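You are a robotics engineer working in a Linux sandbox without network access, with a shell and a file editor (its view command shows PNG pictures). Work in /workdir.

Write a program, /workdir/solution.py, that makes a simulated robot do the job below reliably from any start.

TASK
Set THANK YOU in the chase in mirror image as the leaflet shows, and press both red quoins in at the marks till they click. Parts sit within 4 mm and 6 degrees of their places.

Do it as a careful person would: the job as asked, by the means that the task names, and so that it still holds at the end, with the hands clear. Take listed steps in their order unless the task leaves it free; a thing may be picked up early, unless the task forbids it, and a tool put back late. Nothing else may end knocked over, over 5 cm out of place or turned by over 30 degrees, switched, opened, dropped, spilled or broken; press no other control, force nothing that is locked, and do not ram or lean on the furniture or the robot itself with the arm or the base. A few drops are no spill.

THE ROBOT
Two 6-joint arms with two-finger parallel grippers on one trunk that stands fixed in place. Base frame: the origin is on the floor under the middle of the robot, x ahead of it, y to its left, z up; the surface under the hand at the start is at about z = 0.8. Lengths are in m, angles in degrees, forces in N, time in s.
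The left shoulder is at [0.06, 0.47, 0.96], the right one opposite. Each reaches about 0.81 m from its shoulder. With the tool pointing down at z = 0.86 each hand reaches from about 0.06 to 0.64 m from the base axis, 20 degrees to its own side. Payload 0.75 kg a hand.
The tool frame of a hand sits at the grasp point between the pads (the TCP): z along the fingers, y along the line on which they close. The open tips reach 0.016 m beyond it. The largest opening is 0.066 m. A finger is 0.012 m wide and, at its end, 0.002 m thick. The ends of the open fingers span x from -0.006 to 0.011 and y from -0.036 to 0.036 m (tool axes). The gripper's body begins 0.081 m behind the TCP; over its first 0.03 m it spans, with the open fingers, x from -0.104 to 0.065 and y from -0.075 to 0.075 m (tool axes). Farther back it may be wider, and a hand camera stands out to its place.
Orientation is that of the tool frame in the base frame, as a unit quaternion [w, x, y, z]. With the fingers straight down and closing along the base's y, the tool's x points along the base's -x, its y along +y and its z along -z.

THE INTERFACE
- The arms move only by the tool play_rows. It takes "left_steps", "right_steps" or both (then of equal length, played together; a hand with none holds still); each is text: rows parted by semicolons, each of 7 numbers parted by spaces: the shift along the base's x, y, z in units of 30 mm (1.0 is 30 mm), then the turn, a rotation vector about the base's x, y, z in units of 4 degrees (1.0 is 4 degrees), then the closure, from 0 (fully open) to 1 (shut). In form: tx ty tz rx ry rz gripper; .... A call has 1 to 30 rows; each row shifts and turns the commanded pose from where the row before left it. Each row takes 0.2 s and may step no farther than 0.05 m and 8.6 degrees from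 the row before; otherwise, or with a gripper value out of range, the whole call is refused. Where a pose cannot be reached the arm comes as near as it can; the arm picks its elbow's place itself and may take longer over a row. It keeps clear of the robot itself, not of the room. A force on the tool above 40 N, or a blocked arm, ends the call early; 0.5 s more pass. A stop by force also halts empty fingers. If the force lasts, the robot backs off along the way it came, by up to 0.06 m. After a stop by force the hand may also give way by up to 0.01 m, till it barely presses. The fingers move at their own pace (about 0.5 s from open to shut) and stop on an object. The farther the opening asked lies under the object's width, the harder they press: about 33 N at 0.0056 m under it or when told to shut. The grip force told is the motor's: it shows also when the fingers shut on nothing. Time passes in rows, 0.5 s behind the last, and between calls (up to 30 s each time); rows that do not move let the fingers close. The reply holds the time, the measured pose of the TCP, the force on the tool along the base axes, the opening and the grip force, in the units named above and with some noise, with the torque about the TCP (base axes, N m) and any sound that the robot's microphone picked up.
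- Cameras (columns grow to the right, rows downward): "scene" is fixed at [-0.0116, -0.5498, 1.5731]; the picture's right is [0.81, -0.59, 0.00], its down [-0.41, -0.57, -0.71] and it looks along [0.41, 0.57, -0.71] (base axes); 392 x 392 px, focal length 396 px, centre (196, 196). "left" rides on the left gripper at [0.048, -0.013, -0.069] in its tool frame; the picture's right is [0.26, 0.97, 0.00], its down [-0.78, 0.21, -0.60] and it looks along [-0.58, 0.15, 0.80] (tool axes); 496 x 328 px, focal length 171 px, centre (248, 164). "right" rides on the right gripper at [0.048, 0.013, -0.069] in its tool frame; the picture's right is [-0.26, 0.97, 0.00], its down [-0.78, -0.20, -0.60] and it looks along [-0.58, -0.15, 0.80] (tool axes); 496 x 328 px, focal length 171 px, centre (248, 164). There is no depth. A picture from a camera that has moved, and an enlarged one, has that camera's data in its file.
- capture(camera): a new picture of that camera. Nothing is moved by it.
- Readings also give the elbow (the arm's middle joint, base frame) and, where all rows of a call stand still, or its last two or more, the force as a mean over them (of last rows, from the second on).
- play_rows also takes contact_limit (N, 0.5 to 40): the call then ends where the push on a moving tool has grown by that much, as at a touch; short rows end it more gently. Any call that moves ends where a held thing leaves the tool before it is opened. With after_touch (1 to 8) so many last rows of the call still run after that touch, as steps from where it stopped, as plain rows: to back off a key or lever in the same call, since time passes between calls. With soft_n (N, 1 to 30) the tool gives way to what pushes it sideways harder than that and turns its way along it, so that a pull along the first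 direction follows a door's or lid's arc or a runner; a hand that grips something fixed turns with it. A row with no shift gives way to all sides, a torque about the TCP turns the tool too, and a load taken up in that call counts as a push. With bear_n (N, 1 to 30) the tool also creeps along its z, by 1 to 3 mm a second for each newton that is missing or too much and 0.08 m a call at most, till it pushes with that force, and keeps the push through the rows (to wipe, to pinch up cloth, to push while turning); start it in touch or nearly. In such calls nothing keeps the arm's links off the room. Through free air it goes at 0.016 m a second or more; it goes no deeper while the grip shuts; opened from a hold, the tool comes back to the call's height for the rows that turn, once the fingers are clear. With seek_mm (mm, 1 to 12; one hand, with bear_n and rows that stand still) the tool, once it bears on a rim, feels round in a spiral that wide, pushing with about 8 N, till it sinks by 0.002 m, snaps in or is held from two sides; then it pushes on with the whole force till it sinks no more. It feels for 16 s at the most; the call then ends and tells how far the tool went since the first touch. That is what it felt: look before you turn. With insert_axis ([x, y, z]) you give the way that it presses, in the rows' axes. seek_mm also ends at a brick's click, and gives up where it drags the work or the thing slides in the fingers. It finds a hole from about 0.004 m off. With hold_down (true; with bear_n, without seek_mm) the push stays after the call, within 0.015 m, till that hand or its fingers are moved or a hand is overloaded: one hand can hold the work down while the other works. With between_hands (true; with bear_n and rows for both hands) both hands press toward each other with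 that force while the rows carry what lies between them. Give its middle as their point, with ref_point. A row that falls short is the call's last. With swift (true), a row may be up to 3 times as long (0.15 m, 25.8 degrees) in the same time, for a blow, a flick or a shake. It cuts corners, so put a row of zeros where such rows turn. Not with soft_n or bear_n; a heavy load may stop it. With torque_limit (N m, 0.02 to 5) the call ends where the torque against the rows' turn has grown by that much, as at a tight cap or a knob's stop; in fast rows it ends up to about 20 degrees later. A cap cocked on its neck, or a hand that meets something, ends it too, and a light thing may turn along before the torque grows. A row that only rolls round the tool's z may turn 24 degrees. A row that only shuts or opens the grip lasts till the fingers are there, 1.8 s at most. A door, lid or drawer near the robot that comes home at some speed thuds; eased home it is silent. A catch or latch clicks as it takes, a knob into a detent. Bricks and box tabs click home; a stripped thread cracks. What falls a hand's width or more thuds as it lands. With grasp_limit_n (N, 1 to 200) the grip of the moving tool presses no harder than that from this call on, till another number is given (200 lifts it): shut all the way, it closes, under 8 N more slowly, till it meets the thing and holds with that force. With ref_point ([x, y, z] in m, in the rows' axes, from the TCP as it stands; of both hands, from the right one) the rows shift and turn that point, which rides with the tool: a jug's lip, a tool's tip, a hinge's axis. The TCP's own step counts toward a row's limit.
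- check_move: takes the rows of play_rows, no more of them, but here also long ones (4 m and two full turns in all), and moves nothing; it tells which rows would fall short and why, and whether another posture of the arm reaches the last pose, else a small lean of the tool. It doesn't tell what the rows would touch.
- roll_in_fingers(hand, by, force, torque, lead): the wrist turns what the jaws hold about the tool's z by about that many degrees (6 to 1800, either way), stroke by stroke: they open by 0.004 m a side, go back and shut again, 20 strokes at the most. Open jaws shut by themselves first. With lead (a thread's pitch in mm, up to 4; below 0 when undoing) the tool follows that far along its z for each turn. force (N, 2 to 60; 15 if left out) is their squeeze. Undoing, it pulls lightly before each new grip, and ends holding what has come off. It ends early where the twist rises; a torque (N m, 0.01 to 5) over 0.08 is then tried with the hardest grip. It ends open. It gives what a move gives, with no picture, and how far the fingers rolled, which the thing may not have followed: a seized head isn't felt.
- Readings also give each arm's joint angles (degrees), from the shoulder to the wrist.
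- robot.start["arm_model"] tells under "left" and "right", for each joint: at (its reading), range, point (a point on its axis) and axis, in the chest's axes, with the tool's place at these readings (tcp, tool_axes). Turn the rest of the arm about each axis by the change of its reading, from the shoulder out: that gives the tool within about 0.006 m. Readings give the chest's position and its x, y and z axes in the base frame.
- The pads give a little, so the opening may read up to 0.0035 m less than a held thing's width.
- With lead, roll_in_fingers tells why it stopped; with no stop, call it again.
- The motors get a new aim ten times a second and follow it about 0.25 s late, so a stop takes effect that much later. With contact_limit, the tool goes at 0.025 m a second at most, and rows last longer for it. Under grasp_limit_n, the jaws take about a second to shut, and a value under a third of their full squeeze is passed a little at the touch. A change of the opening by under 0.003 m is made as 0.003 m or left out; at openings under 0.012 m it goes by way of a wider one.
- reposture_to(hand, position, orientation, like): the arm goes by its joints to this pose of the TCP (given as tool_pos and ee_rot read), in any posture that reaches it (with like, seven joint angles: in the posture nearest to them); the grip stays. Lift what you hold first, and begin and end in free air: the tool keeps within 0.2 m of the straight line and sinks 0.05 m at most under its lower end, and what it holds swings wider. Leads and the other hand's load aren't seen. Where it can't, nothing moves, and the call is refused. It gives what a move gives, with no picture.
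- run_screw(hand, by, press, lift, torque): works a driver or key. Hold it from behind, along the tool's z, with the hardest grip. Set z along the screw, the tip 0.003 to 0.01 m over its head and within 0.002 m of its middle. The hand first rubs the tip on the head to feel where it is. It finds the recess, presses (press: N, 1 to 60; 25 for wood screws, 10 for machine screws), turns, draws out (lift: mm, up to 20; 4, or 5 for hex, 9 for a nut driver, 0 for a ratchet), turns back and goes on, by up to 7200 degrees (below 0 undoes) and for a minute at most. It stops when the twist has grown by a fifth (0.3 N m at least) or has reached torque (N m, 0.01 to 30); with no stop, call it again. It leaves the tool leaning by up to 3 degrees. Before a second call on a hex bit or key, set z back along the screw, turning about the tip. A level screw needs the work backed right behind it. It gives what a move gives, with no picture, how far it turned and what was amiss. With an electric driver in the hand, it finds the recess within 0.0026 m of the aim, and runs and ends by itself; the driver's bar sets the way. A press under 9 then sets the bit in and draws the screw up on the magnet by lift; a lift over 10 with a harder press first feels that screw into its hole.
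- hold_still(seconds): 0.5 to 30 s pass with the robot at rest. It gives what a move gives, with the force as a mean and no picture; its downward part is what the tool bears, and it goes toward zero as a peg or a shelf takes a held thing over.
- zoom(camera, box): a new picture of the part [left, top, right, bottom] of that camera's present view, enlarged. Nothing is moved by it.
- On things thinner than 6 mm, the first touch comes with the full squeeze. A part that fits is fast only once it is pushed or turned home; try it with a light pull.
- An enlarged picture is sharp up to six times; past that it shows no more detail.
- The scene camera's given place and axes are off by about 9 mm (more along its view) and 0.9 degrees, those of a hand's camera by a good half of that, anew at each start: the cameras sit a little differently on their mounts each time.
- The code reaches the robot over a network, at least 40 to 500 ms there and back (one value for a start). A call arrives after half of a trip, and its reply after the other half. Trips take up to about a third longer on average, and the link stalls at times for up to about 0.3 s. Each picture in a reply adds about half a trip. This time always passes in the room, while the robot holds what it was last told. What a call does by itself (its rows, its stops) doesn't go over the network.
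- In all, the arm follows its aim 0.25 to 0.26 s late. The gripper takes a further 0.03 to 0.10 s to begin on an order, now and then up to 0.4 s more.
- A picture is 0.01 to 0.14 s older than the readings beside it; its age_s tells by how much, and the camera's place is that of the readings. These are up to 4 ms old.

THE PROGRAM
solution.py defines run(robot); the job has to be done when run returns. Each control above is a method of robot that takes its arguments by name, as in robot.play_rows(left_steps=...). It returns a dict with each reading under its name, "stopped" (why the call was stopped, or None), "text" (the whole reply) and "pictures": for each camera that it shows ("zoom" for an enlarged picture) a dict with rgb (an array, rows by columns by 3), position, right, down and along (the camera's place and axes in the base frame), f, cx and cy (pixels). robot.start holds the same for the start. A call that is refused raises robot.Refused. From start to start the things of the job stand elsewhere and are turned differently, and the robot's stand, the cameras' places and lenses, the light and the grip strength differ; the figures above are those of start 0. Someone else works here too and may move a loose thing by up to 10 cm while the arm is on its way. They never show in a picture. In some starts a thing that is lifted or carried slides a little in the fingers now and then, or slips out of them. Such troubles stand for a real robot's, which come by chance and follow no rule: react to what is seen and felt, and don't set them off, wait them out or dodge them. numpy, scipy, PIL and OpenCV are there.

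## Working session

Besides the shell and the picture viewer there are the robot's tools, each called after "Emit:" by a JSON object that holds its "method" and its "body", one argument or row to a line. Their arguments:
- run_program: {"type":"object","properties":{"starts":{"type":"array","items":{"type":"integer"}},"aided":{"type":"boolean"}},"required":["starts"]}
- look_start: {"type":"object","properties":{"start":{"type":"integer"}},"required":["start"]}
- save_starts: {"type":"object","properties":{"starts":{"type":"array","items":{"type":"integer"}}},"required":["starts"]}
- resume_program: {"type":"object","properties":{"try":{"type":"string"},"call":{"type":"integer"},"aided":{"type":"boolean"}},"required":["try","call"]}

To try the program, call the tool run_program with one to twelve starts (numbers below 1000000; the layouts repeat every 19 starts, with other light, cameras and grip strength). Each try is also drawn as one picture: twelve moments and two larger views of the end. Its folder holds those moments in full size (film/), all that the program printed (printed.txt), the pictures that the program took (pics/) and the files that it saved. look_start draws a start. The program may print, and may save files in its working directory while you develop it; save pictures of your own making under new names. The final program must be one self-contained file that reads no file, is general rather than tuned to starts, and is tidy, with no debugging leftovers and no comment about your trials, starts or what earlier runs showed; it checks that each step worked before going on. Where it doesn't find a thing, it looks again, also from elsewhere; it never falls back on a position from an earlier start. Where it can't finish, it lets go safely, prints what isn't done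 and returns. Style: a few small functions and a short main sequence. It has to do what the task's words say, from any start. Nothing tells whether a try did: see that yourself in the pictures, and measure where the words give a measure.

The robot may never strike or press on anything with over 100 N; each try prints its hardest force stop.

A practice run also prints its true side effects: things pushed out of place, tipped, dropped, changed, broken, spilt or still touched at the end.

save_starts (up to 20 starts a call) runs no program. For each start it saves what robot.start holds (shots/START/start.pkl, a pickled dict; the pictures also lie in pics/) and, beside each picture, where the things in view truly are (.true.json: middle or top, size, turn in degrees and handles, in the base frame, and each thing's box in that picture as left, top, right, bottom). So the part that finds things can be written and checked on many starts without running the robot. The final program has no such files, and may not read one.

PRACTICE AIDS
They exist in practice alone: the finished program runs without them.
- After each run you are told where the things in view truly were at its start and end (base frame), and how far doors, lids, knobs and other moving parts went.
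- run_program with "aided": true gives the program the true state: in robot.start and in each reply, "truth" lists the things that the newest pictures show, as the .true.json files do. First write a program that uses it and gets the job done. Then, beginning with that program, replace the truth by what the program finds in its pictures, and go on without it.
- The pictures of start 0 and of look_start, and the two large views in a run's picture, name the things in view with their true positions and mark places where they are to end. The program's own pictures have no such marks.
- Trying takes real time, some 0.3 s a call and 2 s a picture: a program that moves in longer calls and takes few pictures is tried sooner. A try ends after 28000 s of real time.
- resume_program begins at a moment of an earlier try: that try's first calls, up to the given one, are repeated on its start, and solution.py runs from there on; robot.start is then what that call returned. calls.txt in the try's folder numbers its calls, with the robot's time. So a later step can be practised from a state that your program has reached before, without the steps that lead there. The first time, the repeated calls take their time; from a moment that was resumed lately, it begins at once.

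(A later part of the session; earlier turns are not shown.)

```bash
cd /workdir && cat src/form.py
```

```text
from grasp import *  #DEVIMPORT


# ---------------------------------------------------------------- the form

LINES = [["border"], ["spacer"], [*"KNAHT"], ["spacer"], ["heart", *"UOY", "heart"], ["spacer"], ["border"], ["blue"]]
ORDER = ["side", "side", *itertools.chain(*LINES), "quoin", "quoin"]  # the lines are set from the far wall on
INNER = np.array([80, 77.5]) * MM  # half the chase's inside
RELEASES = {"side": (0, -1), "spacer": (5, 8), "border": (8, 5), "blue": (15, 1.5)}  # lean and gap (mm) of a stick that is let go
# A part goes in short of its slot by one of the gaps (along the slot's y), leaning back by one of the rolls. The end toward
# one of the ways (angles from x) comes down first, by tilt, to the entry height. It is pressed on by play till it touches,
# and the part is levelled. With slide (the roll that suits it best), the part then pushes all before it home.
Slot = collections.namedtuple("Slot", "kind pose ways tilt entry play gaps rolls slide", defaults=([0, 10, -10, 20, -20], None))


def flips(kind):
    """The turns that leave a part looking the same."""
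    turns = [np.eye(4)] + [turn("z", np.pi)] * (kind not in GLYPHS or kind in "HNO")
    turns += [turn("x", np.pi) @ flip for flip in turns] * (kind in ("side", "spacer", "blue"))
    return shift(*SHAPES[kind].middle) @ np.array(turns) @ shift(*-SHAPES[kind].middle)


def staging(room, v, depth, before, behind):
    """How far short of v a line may be set down, so as to leave that much room before it and behind it."""
    rear = min([apply(inv(room.chase.pose) @ part.pose, part.shape.hull)[:, 1].min() for part in room.placed[2:]] + [INNER[1]])
    least, most = v + depth / 2 - rear + before * MM, v - depth / 2 + INNER[1] - behind * MM
    return np.arange(least, min(most, least + 0.04), 4 * MM) if least < most else [(least + most) / 2]


def block_slot(room, kinds, v, done):
    """The next slot in a row of blocks, which is filled from the end that is farthest from the left shoulder."""
    first = room.placed[-done] if done else None
    way = np.sign(first.home[0, 3] if first else room.chase.pose[:3, 0] @ (room.chase.pose[:3, 3] - room.arms[0].shoulder))
    widths = np.array([SHAPES[kind].size[0] for kind in kinds])
    places = np.cumsum(widths) - widths / 2 - widths.sum() / 2 + way * MM
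    slots = [Slot(kind, shift(u, v, FLOOR * MM), [(1 - way) * np.pi / 2], 0, 10 * MM, 0, []) for kind, u in zip(kinds, places)][::-int(way)]
    slots[-1] = slots[-1]._replace(tilt=15 * DEG, entry=16 * MM)
    if first:
        return slots[done]._replace(gaps=[first.gap])

    def price(slot):
        return min(set_prices(room, room.arms[0], slot, all_grips(slot.kind))[0].min(), LIMIT) + 20 * slot.gaps[0]

    rows = [[slot._replace(gaps=[gap]) for slot in slots] for gap in staging(room, v, 34 * MM, 13, 24)]
    return min(rows, key=lambda row: sum(map(price, row)))[0]


def loose_sides(room):
    """The ways in which a stick's first end may point: toward a side stick that isn't yet against its wall, else either."""
    plays = [(inv(part.pose) @ room.chase.pose @ part.home)[1, 3] for part in room.placed[:2]]
    return (0, np.pi) if max(plays) < MM else [np.pi * (1 - np.argmax(plays))]


def next_slot(room):
    """The slot that is to be filled next, in the leaflet's order."""
    done, v = len(room.placed) - 2, INNER[1]
    if done < 0:
        side = 2 * done + 3
        pose = shift(side * 73.5 * MM, 0, FLOOR * MM) @ turn("z", -side * np.pi / 2)
        return Slot("side", pose, (0, np.pi), 6 * DEG, 3 * MM, MM / 2, [7 * MM], [0, 10, 18], 0)
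    for line, kinds in enumerate(LINES):
        depth = SHAPES[kinds[0]].size[1]
        if done < len(kinds):
            v -= depth / 2
            if len(kinds) > 1:
                return block_slot(room, kinds, v, done)
            stick = Slot(kinds[0], shift(0, v, FLOOR * MM), (0, np.pi), 6 * DEG, 11 * MM, MM, [])
            if line < 2:
                return stick._replace(gaps=staging(room, v, depth, *[(6, 94), (11, 72)][line]), ways=loose_sides(room))
            return stick._replace(gaps=staging(room, v, depth, 3, 8)[:2], rolls=[15], slide=15)
        done, v = done - len(kinds), v - depth
    return Slot("quoin", shift((2 * done - 1) * 34 * MM, -69 * MM, FLOOR * MM), [np.pi / 2], 0, 12 * MM, 2.25 * MM, [0], [0])


def tuck(slot, way, gap, roll, flip, setbacks=0):
    """The part's poses in the chase's axes: five on its way in; with a slide, two for that and two to let it go."""
    shape, facing = SHAPES[slot.kind], turn("z", way)
    half, entry, middle = abs(facing[:3, 0]) @ shape.size / 2, slot.entry / MM, -slot.play / MM
    start, push = -6.5 - min(setbacks, 3), 3 + 0.75 * min(setbacks, 3)
    last = middle if slot.kind == "quoin" else middle / 2
    wide = gap + 6 * MM * bool(slot.slide)  # the frame is lower than the line ahead
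    steps = [(start, wide, entry + 24, 1, roll), (start, wide, entry, 1, roll), (push, wide, entry, 1, roll),
             (push, gap, entry / 2, 0.2, roll), (last, gap, -3, 0, roll)]
    if slot.slide is not None:
        lean, spare = RELEASES[slot.kind] if slot.slide or not roll else (roll, 1.5)
        steps += [(middle, gap, 1.5, 0, roll), (middle, 0, 1.5, 0, roll),
                  (middle, spare * MM, 1, 0, lean), (middle, spare * MM, -2, 0, lean)]
    return np.array([slot.pose @ shift(y=-short) @ facing @ shift(half + slot.play + x * MM, 0, z * MM) @ turn("y", share * slot.tilt)
                     @ shift(-half) @ inv(facing) @ seated(shape, turn("x", lean * DEG) @ flip, 0) for x, short, z, share, lean in steps])


# ---------------------------------------------------------------- choosing a way to the slot

def standoff(room, slot, poses, widths):
    """How far short of its slot a stick stays because the front finger meets the line ahead; poses are in the chase's axes."""
    points = apply(inv(slot.pose) @ poses, finger_points(widths - GIVE))
    low = points[..., 2] < (0 if slot.kind == "side" else room.placed[-1].shape.size[2] + MM)
    return ((points[..., 1] - SHAPES[slot.kind].size[1] / 2) * low).max(-1)


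def set_prices(room, arm, slot, grips, slack=0):
    """The price of each grip with each way of setting the part, and these ways."""
    options = list(itertools.product(slot.ways, slot.gaps, slot.rolls, flips(slot.kind)))
    paths = room.chase.pose @ np.array([tuck(slot, *option) for option in options])
    above, entered, down, end = (lifted(paths[:, i], rise * MM) @ grips.poses[:, None] for i, rise in [(0, 0), (2, 0), (4, 3), (-1, 3)])
    stages = [end, down, entered, above] + ([] if slot.slide is None else [paths[:, 6] @ grips.poses[:, None]])
    extras = [0.08 * abs(roll - (slot.slide or 0)) + 20 * (gap - min(slot.gaps)) for _, gap, roll, _ in options]
    levers = -np.outer((grips.poses @ PAD)[:, 0, 3], [np.cos(way) * flip[0, 0] for way, _, _, flip in options])
    prices = grips.prices[:, None] + effort(arm, *stages) + extras + 10 * levers.clip(0)  # a far first end would turn the part
    prices += 0.4 * len(arm.setbacks) * RNG.random(len(options))  # after setbacks, other ways get their chance
    if slot.kind == "quoin":  # held by its ends, or aslant, it would tip over when pressed
        prices += 7 * (grips.widths[:, None] > 0.02) + 5 * (1 + end[..., 2, 2])
    things = [thing for thing in room.things() if thing not in room.loose or thing.kind != slot.kind]
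    fixed = [thing for thing in things if thing not in room.placed[2:]]

    def risks(g, o):
        price = 0.5 * risk(entered[g, o], hand_points(grips.widths[g]), things)
        if slot.slide is None:
            return price + risk(end[g, o], hand_points(grips.widths[g] + PLAY), things)
        short = standoff(room, slot, paths[o, 6] @ grips.poses[g], grips.widths[g])
        return price + risk(end[g, o], hand_points(grips.widths[g] + PLAY), fixed) + 0.3 * (short / MM - 3).clip(0)

    return vetted(prices, risks, slack), options


def direct_plan(room, arm, slot, grips):
    """The best way to set the part without a change of grip."""
    if not len(grips.poses):
        return Plan()
    prices, options = set_prices(room, arm, slot, grips)
    g, o = least(prices)
    return Plan(prices[g, o], g, functools.partial(insert, room, arm, slot, options[o]))


def resting_plan(room, arm, part, slot, grips):
    """The best way to stand the part on a mat, where it can be taken anew."""
    best = Plan()
    for plan, place in itertools.islice(rest_plans(room, arm, part, grips, np.eye(4)), 6):
        if plan.price + 2 < best.price - 1.5:
            pose, part.pose = part.pose, place
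            onward = min(direct_plan(room, hand, slot, picks(room, hand, part, slack=1)[0]).price for hand in room.arms)
            best, part.pose = min(best, plan._replace(price=plan.price + min(onward, 8) + 2), key=lambda plan: plan.price), pose
    return best


def turning_plan(room, arm, part, slot, grips):
    """A way to lay the part on its side, from where it can be stood up."""
    sides = [turn("y", np.pi / 2) @ turn("z", angle * DEG) for angle in ((0, 90, 180, 270) if part.kind in GLYPHS else (90, 270))]
    plans = [plan for side in sides for plan, _ in itertools.islice(rest_plans(room, arm, part, grips, side), 1)]
    plan = min(plans + [Plan()], key=lambda plan: plan.price)
    onward = min(direct_plan(room, hand, slot, all_grips(part.kind)).price for hand in room.arms)
    return plan._replace(price=plan.price + 7 + onward + room.detours)


def passing_plan(room, arm, part, slot, grips):
    """The best way to pass the part to the other hand, so that this one can set it."""
    takes = all_grips(part.kind)
    takes = affordable(takes._replace(prices=set_prices(room, room.other(arm), slot, takes, 2)[0].min(1)))
    plan = pass_plan(room, arm, part, grips, takes) if len(takes.poses) else Plan()
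    return plan._replace(price=plan.price + 2.5)


def best_plan(room, slot, choices):
    """Of (arm, part, grips) choices the one that leads best to the slot, with its plan."""
    plans, toll = [direct_plan(room, arm, slot, grips) for arm, _, grips in choices], max(room.detours - 1, 0)
    for i in np.argsort([grips.prices.min() for *_, grips in choices])[:3]:
        arm, part, grips = choices[i]
        for planner, extra in [(resting_plan, 4), (passing_plan, 4 if part.shape.stick else np.inf), (turning_plan, 9)]:
            if min(plan.price for plan in plans) > grips.prices.min() + extra + toll:
                plan = planner(room, arm, part, slot, grips)
                plans[i] = min(plans[i], plan._replace(price=plan.price + toll), key=lambda plan: plan.price)
    i = np.argmin([plan.price for plan in plans] + [2 * LIMIT + toll])
    if i == len(plans):
        for part in [part for part in room.things() if part.kind == slot.kind and part in room.loose]:
            room.lose(part)
        raise Trouble(f"there is no way to bring a {slot.kind} part to its place")
    note("plan", slot.kind, choices[i][0].name, plans[i].step.func.__name__, [plan.price for plan in plans])  #DEV
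    return i, plans[i]


# ---------------------------------------------------------------- setting a part

def side_view(arm, holder):
    """This hand's view of what the other one holds."""
    view = arm.look()
    for box in SHAPES["hand"].boxes:
        view.mask(apply(inv(view.camera) @ holder.pose, corners(*box)))
    return view


def watch_chase(room, arm):
    """Takes a look that fixes the chase, and what the hand holds, as seen from here. Where the other hand
    stands by, its look from the side is lined up with this one by the chase, and may stand in for it."""
    views, others = [arm.look(WIDE)], room.things(room.chase, room.clutter)
    held = [Thing(arm.held.part.kind, arm.pose @ inv(arm.held.grip))] if arm.held else []
    if held and room.other(arm) in room.busy:
        views.append(side_view(room.other(arm), arm))
    sigma = np.r_[3 * MM, 3 * MM, 2 * MM, 0.6 * DEG, 0.6 * DEG, 1.2 * DEG]
    sigma[2:5] *= 1 + min(len(arm.setbacks), 2)  # far out, the arm's own errors can make the chase seem sunk or tilted
    fits = [track([view], Thing("chase", flat(room.chase.pose)), others + held, sigma) for view in views]
    fits = [(view, pose) for view, (pose, seen, jumped) in zip(views, fits) if seen > 0.33 and not jumped]
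    if not fits:
        room.astray = True
        raise Trouble("the chase is not where it was")
    room.move_chase(fits[0][1])
    for view, pose in fits:
        view.camera = room.chase.pose @ inv(pose) @ view.camera
    if held:
        feel(arm, views, others + [room.chase])
    return views[0]


def misfit(room, part, goal):
    """How far each corner of the part is from where it would be at the goal, in the chase's axes."""
    return apply(inv(room.chase.pose) @ part.pose, part.shape.hull) - apply(goal, part.shape.hull)


def carry(room, arm, *poses):
    """Takes the held part slowly through poses in the chase's axes; it may touch on the way. Where the
    fingertips reach below the part, it goes so much higher, lest they drag the chase along."""
    poses = room.chase.pose @ np.array(poses)
    tools = poses @ arm.held.grip
    overhangs = lowest(arm.held.part.shape, poses) - apply(tools, finger_points(arm.width))[..., 2].min(1)
    note("overhang", overhangs.max() / MM) if overhangs.max() > 0 else 0  #DEV
    go(arm, *frame(p=np.outer(overhangs.clip(0), (0, 0, 1))) @ tools, pace=0.007, touch=True)


def back_out(room, arm, why, *poses):
    """Takes the held part out of the chase again; every second time, the part before it is then looked at."""
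    carry(room, arm, *poses)
    if len(arm.setbacks) % 2 and room.placed and room.placed[-1].kind != "quoin":
        room.unchecked = room.other(arm)
    raise Trouble(f"the {arm.held.part.kind} part {why}")


def slide(room, arm, slot, path):
    """Pushes the held stick home with all that lies before it, and sets it down with room for the fingers."""
    ahead, part = slot.pose[:3, 1], arm.held.part
    short = standoff(room, slot, path[6] @ arm.held.grip, arm.held.width)
    for overshoot in (4.5, 8, 12):
        carry(room, arm, *path[5:6][:overshoot < 5], frame(p=(overshoot * MM - short) * ahead) @ path[6])
        watch_chase(room, arm)
        shorts = -misfit(room, part, path[6]) @ ahead
        note("slid", shorts.min() / MM, shorts.max() / MM, short / MM)  #DEV
        if shorts.mean() < max(short + 2.5 * MM, 4 * MM):
            break
    else:
        back_out(room, arm, "can't be pushed home", path[5], path[2], path[0])
    carry(room, arm, *path[7:])
    room.close_up()


def shove_plan(room, slot, part):
    """A way to push a stick that stands or leans behind its slot home without taking it up."""
    pose = inv(room.chase.pose @ slot.pose) @ part.pose
    places, upright = apply(pose, part.shape.hull), (pose @ flips(part.kind))[:, 2, 2].max() > 0.5
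    if not (slot.slide and part.kind == slot.kind and upright and (abs(places).max(0) < (0.075, 0.09, 0.03)).all()):
        return Plan()
    plan = push_plan(room, part, room.chase.pose[:3, 1], 3 * MM - part.shape.size[1] / 2 - places[:, 1].min(), 4 * MM)

    def shove():
        plan.step()
        if part in room.lost:
            room.close_up()

    return plan._replace(step=shove)


def lock(room, arm, seat):
    """Sets the held quoin on its seat and presses it till it snaps; where it doesn't, tries beside the seat."""
    part, lead = arm.held.part, np.zeros(3)
    for attempt, (u, v) in enumerate([(0, 0), (0, 0), (0, -1), (1, 0), (-1, 0), (0, 1)]):
        goal = shift(u * MM, v * MM) @ seat
        for tolerance in np.array([0, 1.3, 1.6, 2, 2.5, 3])[attempt == 0:] * MM:
            off = misfit(room, part, goal)
            note("lock", off.mean(0) / MM, np.ptp(off, axis=0) / MM)  #DEV
            if arm.snapped or norm(off.mean(0)[:2]) < tolerance:
                break
            lead = np.clip(lead - 0.4 * off.mean(0) * (1, 1, 0), -2 * MM, 2 * MM)
            carry(room, arm, frame(p=lead + (0, 0, 6 * MM)) @ goal, frame(p=lead - (0, 0, MM)) @ goal)
            watch_chase(room, arm)
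        forces = (12, 22, 29, 35, 45)[:4 + (attempt > 1)]
        if misfit(room, part, goal)[:, 2].max() > 6 * MM or not arm.bear(part.middle, forces) or arm.snapped:
            break
        watch_chase(room, arm)
    if not arm.snapped:
        carry(room, arm, lifted(seat, 0.015), lifted(seat, 0.04))
        put_aside(room, arm)
        raise Trouble("the quoin does not snap")


def count_in(room, arm, part, slot, gap):
    """Counts the part as set, by the gap short of its slot; the arm is to inspect it."""
    part.home, part.gap, part.pose = slot.pose, gap, room.chase.pose @ slot.pose @ shift(y=-gap)
    room.loose.remove(part)
    room.placed.append(part)
    room.unchecked = slot.kind != "quoin" and arm


def final_gaps(slot):
    """The gaps by which a part may be left short of its slot."""
    return slot.gaps if slot.slide is None else [max(RELEASES[slot.kind][1], 0) * MM, 0]


def stands_at(room, part, goal):
    return any((abs(misfit(room, part, goal @ flip)) < np.array([5, 5, 3]) * MM).all() for flip in flips(part.kind))


def insert(room, arm, slot, option):
    """Sets the held part in its slot, with a look before and after."""
    part, planned, path = arm.held.part, arm.held.grip, tuck(slot, *option, len(arm.setbacks))
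    room.travel(arm, room.chase.pose @ path[0] @ planned)
    if part.kind not in GLYPHS:
        room.face(room.other(arm), apply(room.chase.pose @ path[1], part.shape.hull * 1.3), distance=0.26, beside=arm.pose)
    view = watch_chase(room, arm)
    reading = part.shape.stick and misreading(room, [view], part, part.pose)
    if reading:
        arm.held = arm.held._replace(grip=inv(reading[1]) @ arm.pose, first=inv(reading[1]) @ arm.pose)
    if (abs(untwist(inv(planned @ PAD) @ arm.held.grip @ PAD)) > np.repeat([6 * MM, 7 * DEG], 3)).any():
        return  # the part sits otherwise in the fingers than the plan assumed
    arm.snapped = False
    carry(room, arm, path[0] @ frame(p=0.006 * arm.held.grip[:3, 2]), *path[1:5])
    watch_chase(room, arm)
    rises = misfit(room, part, path[4])[:, 2] - 3 * MM
    note("inserted", part.kind, option[:3], "rise", rises.min() / MM, rises.max() / MM, (untwist(inv(room.chase.pose @ path[4]) @ part.pose) / np.repeat([MM, DEG], 3)).round(1))  #DEV
    if rises.max() > (6.5 if slot.kind in ("side", "quoin") else 8) * MM:
        back_out(room, arm, "did not go in", lifted(inv(room.chase.pose) @ part.pose, 0.02), path[0])
    if slot.slide is not None:
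        slide(room, arm, slot, path)
    if slot.kind == "quoin":
        lock(room, arm, lifted(path[4], 3 * MM))
    let_go(arm, PLAY, np.array([0, 0, 0.04]))
    count_in(room, arm, part, slot, option[1] if slot.slide is None else final_gaps(slot)[0])


def overview(room, arm, points, count, views=()):
    """Adds looks at points in the chase from new sides; their cameras are kept in the chase's axes."""
    views = list(views)
    for _ in range(count):
        room.face(arm, points, in_room(room, views), 0.13)
        views.append(chase_view(room, arm))
    return views


def chase_view(room, arm):
    view = watch_chase(room, arm)
    view.camera = inv(room.chase.pose) @ view.camera
    return view


def in_room(room, views):
    """Copies of views that are kept in the chase's axes, with their cameras in the base frame."""
    views = [copy.copy(view) for view in views]
    for view in views:
        view.camera = room.chase.pose @ view.camera
    return views


def examine(room, views, part):
    """Where and how well the views show a part in the chase, whether it is out of place, and its misreading."""
    shape, half, views = part.shape, part.shape.size[0] / 2, in_room(room, views)
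    lifts = [shift(way * half) @ turn("y", way * np.arctan(rise * MM / half / 2)) @ shift(-way * half)
             for way in (-1, 1) for rise in (10, 18)]
    sigma = np.r_[1.5 * MM, 2 * MM, 0.5 * MM, 1.2 * DEG, 0.4 * MM * shape.lever[4], 1.2 * MM * shape.lever[5]]
    pose, seen, _ = track(views, part, room.things(part, room.clutter), sigma, lifts + topplings(shape, (20, 45, 90)))
    errors = abs(apply(inv(part.pose) @ pose, shape.hull) - shape.hull).max(0)
    note("placed", part.kind, (untwist(inv(part.pose) @ pose) / np.repeat([MM, DEG], 3)).round(1), seen, "JUMPED" * int(_))  #DEV
    return pose, seen, seen < 0.3 or (errors > np.array([8, 12, 4.5]) * MM).any(), misreading(room, views, part, pose)


def inspect(room, arm):
    """Checks that the part set last is the right one and stands as it was meant to; else it counts as loose again."""
    part = room.placed[-1]
    in_view = part.kind in GLYPHS and arm in room.busy and not room.other(arm).held
    views = [chase_view(room, arm)] if in_view else overview(room, arm, apply(part.pose, part.shape.hull), 2)
    pose, seen, amiss, reading = examine(room, views, part)
    for hand in (arm, room.other(arm)):
        if (amiss or reading) and not hand.held:
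            views = overview(room, hand, apply(part.pose, part.shape.hull), 2, views)
            pose, seen, amiss, reading = examine(room, views, part)
    part.pose, room.unchecked = pose, None
    if amiss or reading:
        room.loose.append(room.placed.pop())
        if reading:
            correct(part, *reading)
        elif seen < 0.35:
            room.lose(part)
        raise Trouble(f"the {part.kind} part does not stand as it should")


def draw_near(room):
    """Hooks a shut hand into the chase and pulls it a little toward the robot."""
    room.drawn, depths, points = True, RNG.uniform(-0.07, 0.075, 8000), hand_points(0)
    way = min((room.chase.pose @ turn("z", np.arange(4) * np.pi / 2))[:, :3, 0], key=lambda way: way[0])
    hooks = prods(room.chase.pose[:3, 3] + np.outer(depths, way) + (0, 0, (FLOOR + 3) * MM))
    prices = np.array([effort(arm, hooks, lifted(hooks, 0.04)) for arm in room.arms])
    prices += 20 * (0.075 - depths) + 6 * abs(hooks[:, :3, 2] @ way)
    prices = vetted(prices, lambda a, i: 9 * risk(hooks[i], points, room.things()))
    if prices.min() < LIMIT:
        a, i = least(prices)
        arm, pulls = room.arms[a], frame(p=np.outer(range(200), way * MM)) @ hooks[i]
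        touch = np.argmax(clearance(pulls, points, room.things()) < 0)
        arm.opening = 0
        room.travel(arm, lifted(hooks[i], 0.04))
        watch_chase(room, arm)
        room.astray = True
        go(arm, hooks[i], pulls[touch + 38], pulls[touch + 32], lifted(pulls[touch + 32], 0.04), pace=0.007, touch=True)
        note("drawn", arm.name, depths[i], touch)  #DEV


def out_of_reach(room, slot):
    arms = room.arms if SHAPES[slot.kind].stick else room.arms[:1]
    return min(direct_plan(room, arm, slot, all_grips(slot.kind)).price for arm in arms) > 6.5


def advance(room, slot):
    """Does the next step that brings a part to the slot. What lies loose in the chase comes first: it is put aside or
    set anew, unless it stands as if it had been set."""
    strays = [part for part in room.things() if part in room.loose and abs(apply(inv(room.chase.pose), part.middle[None])).max() < 0.095]
    for arm in room.arms:
        if arm.held and (strays or arm.held.part.kind != slot.kind):
            return put_aside(room, arm)
        if arm.held:
            return best_plan(room, slot, [(arm, arm.held.part, present_grip(arm))])[1].step()
    for part, gap in itertools.product(strays, final_gaps(slot)):
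        if part.kind == slot.kind != "quoin" and stands_at(room, part, slot.pose @ shift(y=-gap)):
            note("ADOPTED", part.kind, gap)  #DEV
            return count_in(room, room.arms[RNG.integers(2)], part, slot, gap)
    if not room.drawn and out_of_reach(room, slot):
        return draw_near(room)
    parts = strays or [part for part in room.loose if part.kind == slot.kind]
    choices = [choice for part in parts for arm in room.arms for choice in [(arm, part, *picks(room, arm, part))] if choice[3]]
    price = min([grips.prices.min() for _, _, grips, _ in choices] + [LIMIT]) - 2 - room.detours
    pushes = [plan for part in parts if price > 2 for plan in [shove_plan(room, slot, part), *nudge_plans(room, part)]]
    plan = min(pushes + [Plan()], key=lambda plan: plan.price)
    if plan.price < price:
        return plan.step()
    for arm, part, grips, takes in sorted(choices, key=lambda choice: choice[2].prices.min()):
        if part.kind != slot.kind:
            return take(room, arm, part, *takes[grips.prices.argmin()])
    i, plan = best_plan(room, slot, [choice[:3] for choice in choices])
    take(room, *choices[i][:2], *choices[i][3][plan.grip])


def recover(room, trouble):
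    """Notes where the hands had trouble and what they have dropped, and lifts them out of the work."""
    print(f"Trying again: {trouble}.")
    note("TROUBLE", trouble if isinstance(trouble, Trouble) else traceback.format_exc())  #DEV
    for arm in room.busy:
        arm.setbacks.append(arm.pose)
        if arm.held:
            arm.grip(0)
        if arm.held and not holding(arm):
            arm.held.part.pose = arm.pose @ inv(arm.held.grip)
            room.lose(arm.held.part)
            arm.held, room.astray = None, True
            arm.grip(arm.width + 2 * PLAY)
        if arm.pose[2, 3] < 0.86:
            arm.move(lifted(arm.pose, 0.02), arm.raised(arm.pose, 0.89), pace=0.015, touch=True)


def set_next(room):
    """Brings the next part to its slot, by way of a mat or of the other hand where it has to be turned."""
    count, slot = len(room.placed), next_slot(room)
    note("=====", slot.kind, count)  #DEV
    room.detours = 0
    for arm in room.arms:
        arm.setbacks = []
    for _ in range(32):
        try:
            if room.astray:
                follow_chase(room, max(room.arms, key=lambda arm: (bool(arm.held), arm in room.busy)))
            while room.lost:
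                search(room, room.lost[0])
            if room.unchecked:
                inspect(room, room.unchecked)
            if len(room.placed) != count:
                return
            advance(room, slot)
        except TROUBLES as trouble:
            recover(room, trouble)
    raise Failure(f"no {slot.kind} part got to its place")


def set_form(room):
    """Sets one part after the other; one that has been upset meanwhile is set anew."""
    for _ in range(2 * len(ORDER)):
        snapshot(room)  #DEV
        if len(room.placed) == len(ORDER):
            return
        set_next(room)
    raise Failure("the parts don't stay in their places")


def proofread(room):
    """Looks over the locked form and checks that each part is in its place."""
    for part in room.placed:
        part.pose = room.chase.pose @ part.home
    views = overview(room, room.arms[0], apply(room.chase.pose, room.chase.shape.hull), 3)
    doubted = [part for part in room.placed if examine(room, views, part)[2]]
    amiss = [part.kind for part in doubted if examine(room, overview(room, room.arms[0], apply(part.pose, part.shape.hull), 2), part)[2]]
    if amiss:
        raise Failure(f"these parts don't seem to be in their places: {', '.join(amiss)}")
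```

```bash
cd /workdir && cat src/vision.py src/survey.py src/main.py
```

```text
from shapes import *  #DEVIMPORT


# ---------------------------------------------------------------- matching shapes to pictures

FULL = 127  # evidence is kept in signed bytes


def ramp(x, zero, one):
    return np.clip((x - zero) / (one - zero), 0, 1)


def colour_maps(log):
    """How well each pixel fits each of COLOURS, from -1 to 1."""
    red, green, blue = np.moveaxis(log, -1, 0)
    tones = np.stack([red - green, green - blue, green - 4.5, np.ones_like(red)])
    maps = [expit(np.tensordot(np.float32(planes), tones, 1)).prod(0) for planes in COLOUR_BOUNDS.values()]
    return np.stack(maps + [np.max(maps[:3], 0)], -1) * 2 - 1


def hidden(eye, points, boxes, margin=0.3 * MM):
    """Which points have one of the boxes between them and the eye."""
    ray = points - eye
    ray[abs(ray) < 1e-9] = 1e-9
    ends = (np.array(boxes)[:, :, None] + [[[margin]], [[-margin]]] - eye) / ray
    enter, leave = ends.min(1).max(-1), ends.max(1).min(-1)
    return ((enter < leave) & (enter < 1) & (leave > 0)).any(0)


class View:
    """A picture, its camera's pose and the evidence for edges and colours in it."""

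    def __init__(self, picture, camera, free=None, balance=0):
        self.camera, self.f = camera, picture["f"]
        self.rgb = picture["rgb"]  #DEV
        self.centre = np.array([picture["cx"], picture["cy"]]) - 0.5
        self.image = cv2.GaussianBlur(np.float32(picture["rgb"]), (0, 0), 0.8) + 12
        self.log = np.log(self.image) - np.float32(balance)
        self.free = np.ones(self.log.shape[:2], np.float32) if free is None else free
        self.blurred = {}
        self.edges = self.skin = slice(None)  # which of a shape's points count

    def evidence(self, blur):
        """Per pixel: the edges' doubled angle as a vector, whether the view is free, and the colours; all times FULL."""
        level = round(2 * np.log2(max(blur, 0.7)))
        if None not in self.blurred:
            dx, dy = (cv2.Sobel(self.log, cv2.CV_32F, *d) / 8 for d in ((1, 0), (0, 1)))
            xx, xy, yy = (dx * dx).mean(2), (dx * dy).mean(2), (dy * dy).mean(2)
            peak = cv2.dilate(xx + yy, np.ones((3, 3))) + 0.015 ** 2
            maps = np.dstack([(yy - xx) / peak, -2 * xy / peak, np.ones_like(xx), colour_maps(self.log)])
            self.blurred[None] = np.int8(np.round(FULL * maps * self.free[..., None]))
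        if level not in self.blurred:
            sigma = 2 ** (level / 2)
            maps = cv2.GaussianBlur(np.float32(self.blurred[None]), (0, 0), sigma)
            maps[..., :2] *= np.hypot(1, sigma / 1.1)
            maps[..., :2] /= np.maximum(norm(maps[..., :2], axis=2, keepdims=True) / FULL, 1)
            self.blurred[level] = np.pad(np.int8(np.round(maps)), ((1, 1), (1, 1), (0, 0)))
        return self.blurred[level]

    def pixels(self, points):
        return self.f * points[..., :2] / np.maximum(points[..., 2:], MM) + self.centre

    def mask(self, points):
        """Blinds the view within the outline of points in the camera's axes."""
        cv2.fillConvexPoly(self.free, cv2.convexHull(np.int32(np.clip(self.pixels(points), -9999, 9999))), 0)

    def project(self, poses, points):
        """Columns, rows and depths of the points for each pose."""
        K = np.array([[self.f, 0, self.centre[0]], [0, self.f, self.centre[1]], [0, 0, 1]])
        P = np.float32(K @ (inv(self.camera) @ poses)[:, :3]).reshape(-1, 4)
        u, v, depth = (P @ np.float32(np.c_[points, np.ones(len(points))].T)).reshape(len(poses), 3, -1).swapaxes(0, 1)
        depth = np.maximum(depth, np.float32(MM))
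        return u / depth, v / depth, depth

    def facing(self, poses, points, normals):
        """The cosine between each normal and the way to the camera."""
        eye = np.float32(np.einsum("kij,ki->kj", poses[:, :3, :3], self.camera[:3, 3] - poses[:, :3, 3]))
        return (eye @ np.float32(normals.T) - np.float32((points * normals).sum(1))) / norm(eye, axis=1, keepdims=True)

    def score(self, shape, poses, blur, every=1):
        """For each pose: the summed evidence of edges, the edges in view, and the same for colours."""
        maps = self.evidence(blur * self.f / np.median(norm(poses[:, :3, 3] - self.camera[:3, 3], axis=1)))
        height, width, depth = maps.shape
        flat = maps.ravel()

        def index(u, v):
            return (np.int32(np.clip(v + 1.5, 0, height - 1)) * width + np.int32(np.clip(u + 1.5, 0, width - 1))) * depth

        P, D, A, B = shape.edges[self.edges][::every].swapaxes(0, 1)
        (u, v, z), (u2, v2, _) = self.project(poses, P), self.project(poses, P + D * MM)
        du, dv, at = u2 - u, v2 - v, index(u, v)
        length = np.sqrt(du * du + dv * dv) + 1e-6
        a, b = self.facing(poses, P, A), self.facing(poses, P, B)
        weight = np.minimum(length * z / (self.f * MM), 1) * (np.maximum(a, b) > 0)
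        weight *= np.where(np.minimum(a, b) > 0, np.minimum(np.minimum(a, b) * 4, 1), 1)
        along = (flat[at] * (du * du - dv * dv) + flat[at + 1] * (2 * du * dv)) / length ** 2
        (S, N), colour = shape.skin[self.skin][::every].swapaxes(0, 1), shape.colour[self.skin][::every]
        spot, area = index(*self.project(poses, S)[:2]), np.clip(self.facing(poses, S, N), 0, 1)
        return np.array([(weight * along).sum(1), (weight * flat[at + 2]).sum(1),
                         (area * flat[spot + 3 + colour]).sum(1), (area * flat[spot + 2]).sum(1)]) * (every / FULL)

    def sample(self, image, uv):
        uv = np.float32(uv)
        return cv2.remap(image, uv[..., 0], uv[..., 1], cv2.INTER_LINEAR, borderMode=cv2.BORDER_CONSTANT)

    def nearest_edges(self, uv, normal, reach):
        """How far along each normal the picture has an edge, and how strong it is."""
        steps = np.arange(-reach - 1, reach + 1.01, 0.5)
        line = uv[:, None] + steps[:, None] * normal[:, None]
        sideways = normal[:, None, ::-1] * [1, -1]
        profile = sum(self.sample(self.image, line + k * sideways) for k in (-1.5, 0, 1.5)) + 1
        slope = norm((profile[:, 2:] - profile[:, :-2]) / profile.mean(1, keepdims=True), axis=2)
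        before, here, after, steps = slope[:, :-2], slope[:, 1:-1], slope[:, 2:], steps[2:-2]
        free = self.sample(self.free, line) > 0.99
        strength = norm(np.log(profile[:, 3:-1] / profile[:, 1:-3]), axis=2) * (free[:, :-4] & free[:, 4:])
        worth = (here >= before) * (here > after) * np.minimum(strength, 0.12) * np.exp(-(steps / reach) ** 2)
        best = np.arange(len(uv)), worth.argmax(1)
        bend = np.minimum(before[best] - 2 * here[best] + after[best], -1e-6)
        return steps[best[1]] + 0.25 * ((before[best] - after[best]) / bend).clip(-1, 1), strength[best] * (worth[best] > 0)

    def matches(self, shape, pose, reach):
        """The shape's visible edge points with the picture's lines near them, as rows of linear equations."""
        M = inv(self.camera) @ pose
        eye, (P, D, A, B) = inv(M)[:3, 3], shape.edges[self.edges].swapaxes(0, 1)
        a, b = (((eye - P) * N).sum(1) / norm(eye - P, axis=1) for N in (A, B))
        ok = (np.maximum(a, b) > 0) & (abs(np.minimum(a, b)) > 0.1) & (apply(M, P)[:, 2] > 0.02)
        ok[np.argmax(a)] = True
        P, D = P[ok], D[ok]
        seen = apply(M, P)
        uv, scale = self.pixels(seen), self.f / max(np.median(seen[:, 2]), 0.02)
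        normal = (self.pixels(apply(M, P + D * MM)) - uv)[:, ::-1] * [1, -1]
        normal /= norm(normal, axis=1, keepdims=True) + 1e-9
        reach = np.clip(round(reach * scale), 2, 12)
        error, strength = self.nearest_edges(uv, normal, reach)
        slope = np.c_[normal, -(normal * (uv - self.centre)).sum(1) / self.f] * self.f / np.maximum(seen[:, 2:], MM)
        slope, noise = slope @ M[:3, :3], max(1, self.f / 300)
        return np.c_[slope, np.cross(P, slope), error, ramp(strength, 0.015, 0.05) / noise ** 2, np.full(len(P), reach / 3)]


def merit(views, shape, poses, blur, every=1):
    edge, edges, colour, skin = sum(view.score(shape, poses, blur, every) for view in views)
    return edge - 0.25 * edges + 0.5 * (colour - 0.15 * skin)


def jiggled(shape, poses, spread, count):
    """Random poses round each of the given ones, which come first."""
    x = RNG.normal(size=(len(poses), count, 6)) * spread * (np.arange(count) > 0)[:, None]
    return poses[:, None] @ shift(*shape.middle) @ twist(x.reshape(-1, 6)).reshape(-1, count, 4, 4) @ shift(*-shape.middle)


def climb(views, shape, poses, blurs, count=40, every=3, free=1, cost=lambda poses: 0):
    """Random search from each pose, coarse to fine."""
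    for blur in np.array(blurs) * MM:
        tries = jiggled(shape, poses, 0.7 * blur * shape.lever * free, count)
        flat = tries.reshape(-1, 4, 4)
        merits = np.concatenate([merit(views, shape, batch, blur, every) - cost(batch)
                                 for batch in np.array_split(flat, len(flat) // 1000 + 1)])
        merits = merits.reshape(-1, count)
        poses = tries[np.arange(len(poses)), merits.argmax(1)]
    return poses, merits.max(1)


def refine(views, shape, pose, sigma, reaches=(2, 1.5, 1), centre=None):
    """The pose that fits the edges best, held to the first one (or centre) by sigma, and how firmly the edges fix it."""
    start, prior = pose if centre is None else centre, np.diag(np.asarray(sigma) ** -2.0)
    for reach in reaches:
        rows = np.concatenate([view.matches(shape, pose, reach * MM) for view in views])
        J, (error, trust, scale), x = rows[:, :6], rows[:, 6:].T, np.zeros(6)
        for _ in range(5):
            weighted = J.T * trust / (1 + ((error - J @ x) / scale) ** 2) ** 2
            x = np.linalg.solve(weighted @ J + prior, weighted @ error - prior @ untwist(inv(start) @ pose))
        pose = pose @ twist(x)
    return pose, weighted @ J
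from calib import *  #DEVIMPORT


# ---------------------------------------------------------------- looking over the table

STOCK = {"left": [*"THANKYOU", "heart", "heart", "quoin", "quoin"],
         "right": ["side"] * 2 + ["border"] * 2 + ["spacer"] * 3 + ["blue"]}


def zone(room, arm):
    """The corners of the stretch of table where this arm's parts lie."""
    near, far = ((-0.17, 0.09), (0.19, 0.56)) if arm.name == "left" else ((-0.19, -0.55), (0.16, -0.08))
    return room.chase.pose[:2, 3] + near, room.chase.pose[:2, 3] + far


def look_round(room, arm, points, views, count, distance=0.22):
    """Adds so many looks at the points, each from a new side, to the views."""
    for _ in range(count):
        room.face(arm, points, views, distance)
        views.append(arm.look())


def find_leaning(views, shape, pose):
    """The pose of a thing that leans back as the leaflet does, some centimetres off the given one."""
    count = 20000
    foot = frame(p=pose[:3, 3] + RNG.normal(size=(count, 3)) * (0.04, 0.04, 0))
    poses = foot @ turn("z", RNG.normal(-np.pi / 2, 0.08, count)) @ turn("x", 62 * DEG)
    poses = climb(views, shape, poses, [5], 1, 2)
    pose = polish(views, shape, poses[0][np.argsort(-poses[1])[:10]], 3 * MM)
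    return flat(pose, pose[2, 3]) @ turn("x", 62 * DEG)


def find_flat(views, shape, pose, off=0.03, turned=0.06):
    """The pose of a thing that lies flat on the table, about so far off and so much turned from the given one."""
    poses = pose @ twist(RNG.normal(size=(int(4e5 * off), 6)) * (off, off, 0, 0, 0, turned))
    poses, merits = climb(views, shape, poses, [5], 1, 3)
    poses, merits = climb(views, shape, poses[np.argsort(-merits)[:20]], (4, 3, 2, 1.4), every=2, free=np.array([1, 1, 0.3, 0, 0, 1]))
    pose = refine(views, shape, poses[merits.argmax()], np.array([10, 10, 2, 5, 5, 50]) * MM, (4, 3, 2))[0]
    note("flat", pose[:3, 3], support(views, shape, pose))  #DEV
    return flat(pose)


def locate(room, arm, views, kind, guess, find):
    """Finds a mat or the leaflet round the guess, with more looks till the pictures bear it out."""
    shape = SHAPES[kind]
    for _ in range(3):
        pose = find(views, shape, guess)
        note("located", kind, support(views, shape, pose, 2 * MM))  #DEV
        if support(views, shape, pose, 2 * MM)[0] > 0.33:
            return Thing(kind, pose)
        look_round(room, arm, apply(guess, shape.edges[::4, 0]), views, 3)
    raise Trouble(f"the {kind} was not found")


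def doubtful(views, part):
    rivals = [merit for kind, (merit, _) in part.readings.items() if kind != part.kind]
    return part.readings[part.kind][0] - max(rivals + [0]) < 25 or support(views, part.shape, part.pose)[0] < 0.38


def missing(wanted, parts):
    return list((collections.Counter(wanted) - collections.Counter(part.kind for part in parts)).elements())


def bed(room, part):
    """Lays a part that seems to lie nearly flat exactly on the mat, the chase or the table."""
    pose = levelled(part.shape, part.pose[None])[0]
    raised = any(distances(apply(inv(thing.pose), part.middle[None]) * (1, 1, 0), thing.shape.boxes) < MM
                 for thing in room.mats + [room.chase])
    pose = seated(part.shape, pose, MAT if raised else TABLE)
    rises = (apply(part.pose, part.shape.hull) - apply(pose, part.shape.hull))[:, 2]
    if np.ptp(rises) < 3.5 * MM and abs(rises.mean()) < 4 * MM:
        part.pose = pose


def gather(room, arm, wanted, lo, hi, views, level=LOW):
    """Finds the wanted parts between lo and hi, with more looks for the missing and the doubtful ones."""
    known, parts = [thing for thing in room.things() if thing.kind not in ("mat", "clutter")], []
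    for again in range(4):
        if missing(wanted, parts):
            look_round(room, arm, spread(lo, hi, 0.82), views, 3 * (again > 0))
            parts = assign(parts + find_parts(views, missing(wanted, parts), lo, hi, known + parts, level), wanted)
        unsure = [part for part in parts if doubtful(views, part)] * (again < 2)
        note("gather", "missing", missing(wanted, parts), "unsure", [part.kind for part in unsure])  #DEV
        for part in unsure:
            look_round(room, arm, apply(part.pose, part.shape.hull), views, 2, 0.14)
        parts = assign([reread(views, likes(part.kind), part.shape, part.pose) if part in unsure else part for part in parts], wanted)
    for part in parts:
        bed(room, part)
    room.loose += parts
    return parts


def search(room, part):
    """Looks for a lost part round the place where it was last seen, on top of the form, and farther off."""
    last, form = part.middle[:2], room.chase.pose[:2, 3]
    for place, radius, level in [(last, 0.12, LOW), (form, 0.11, HIGH), (last, 0.2, LOW), (last, 0.32, LOW)]:
        arm = min(room.arms, key=lambda arm: norm(arm.shoulder[:2] - place))
        lo, hi, views = np.maximum(place - radius, (0.15, -0.7)), np.minimum(place + radius, (0.72, 0.7)), []
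        look_round(room, arm, spread(lo, hi, 0.82), views, 5, 0.2)
        for other in room.placed[2:][-7:] * int(norm(last - form) < 0.1 and radius == 0.12):  # it may have pushed these aside
            sigma = np.array([1, 3, 0.2, 0.1, 0.1, 1.5]) * MM * other.shape.lever
            pose, seen, _ = track(views, other, room.things(other, room.clutter), sigma)
            other.pose = pose if seen > 0.4 else other.pose
        if gather(room, arm, [part.kind], lo, hi, views, level):
            return room.lost.remove(part)
    raise Failure(f"a {part.kind} part is lost")


def filled_chase(room):
    """The shape of the chase without what the parts in it hide, and with the colours of their tops."""
    shape = copy.copy(room.chase.shape)
    if room.placed:
        shape.edges = shape.edges[abs(shape.edges[:, 0, :2]).max(1) > 0.085]
    for part in room.placed:
        top = np.flatnonzero(part.shape.skin[:, 1, 2] > 0.5)[::5]
        places = apply(inv(room.chase.pose) @ part.pose, part.shape.skin[top, 0])
        shape.skin = np.r_[shape.skin, np.stack([places, part.shape.skin[top, 1]], 1)]
        shape.colour = np.r_[shape.colour, np.where(part.shape.colour[top] < 3, COLOURS.index("type"), part.shape.colour[top])]
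    return shape


def follow_chase(room, arm):
    """Finds the chase anew, since it may have been moved."""
    views, place, shape = [], room.chase.pose[:2, 3], filled_chase(room)
    for off in (0.05, 0.07, 0.09, 0.12):
        look_round(room, arm, spread(place - 2.5 * off, place + 2.5 * off, TABLE), views, 3, 0.26)
        pose = find_flat(views, shape, flat(room.chase.pose), off, 5 * off)
        if support(views, shape, pose)[0] > 0.36:
            room.astray = False
            return room.move_chase(pose)
    raise Failure("the chase is lost")


def survey(room):
    """Finds the mats, the leaflet and all loose parts."""
    room.mats, room.loose, room.lost = [], [], []
    for arm in room.arms[::-1]:
        (lo, hi), views = zone(room, arm), []
        look_round(room, arm, spread(lo, hi, 0.82), views, 8 if arm.name == "left" else 6)
        middle = shift(*room.chase.pose[:2, 3] + (0.01, 0.3 * np.sign(arm.shoulder[1])), TABLE)
        room.mats.append(locate(room, arm, views, "mat", middle, find_flat))
        if arm.name == "right":
            room.leaflet = locate(room, arm, views, "leaflet", room.leaflet.pose, find_leaning)
        else:  # the things behind the left mat are kept clear of as a whole
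            room.clutter = Thing("clutter", shift(*room.mats[-1].pose[:3, 3] + (0.248, -0.14, 0)))
        found = gather(room, arm, STOCK[arm.name], lo, hi, views)
        room.lost += [Thing(kind, middle) for kind in missing(STOCK[arm.name], found)]
from form import *  #DEVIMPORT


# ---------------------------------------------------------------- the job

def persist(room, step):
    """Does a step of the job, again after trouble."""
    for _ in range(5):
        try:
            return step(room)
        except TROUBLES as trouble:
            recover(room, trouble)
    raise Failure(f"the step '{step.__name__}' did not succeed")


def retire(room):
    """Sets down what is still held and takes both hands out of the work."""
    for arm in room.arms:
        if arm.held:
            put_aside(room, arm)
    for arm in list(room.busy):
        room.travel(arm, room.rest_pose(arm), alone=False)


def run(robot):
    room = Room(robot)
    room = Room(Counted(robot))  #DEV
    record('start',start={k:v for k,v in robot.start.items() if k!='pictures'},pics=[robot.start['pictures'][h] for h in SHOULDERS])  #DEV
    try:
        for step in (calibrate, survey, set_form, proofread):
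            persist(room, step)
            record('cal',chase=room.chase.pose) if step is calibrate else 0  #DEV
        print("The form is set and both quoins have clicked.")
    except Exception as failure:  # whatever has ended the job, the hands have to let go
        note(traceback.format_exc())  #DEV
        print(f"Not done: {failure}. Still to set: {', '.join(ORDER[len(room.placed):]) or 'nothing'}.")
    try:
        persist(room, retire)
    except Exception as failure:
        print(f"The hands are not clear: {failure}.")
    print(len(room.placed),round(time.time()-_T0))  #DEV
```

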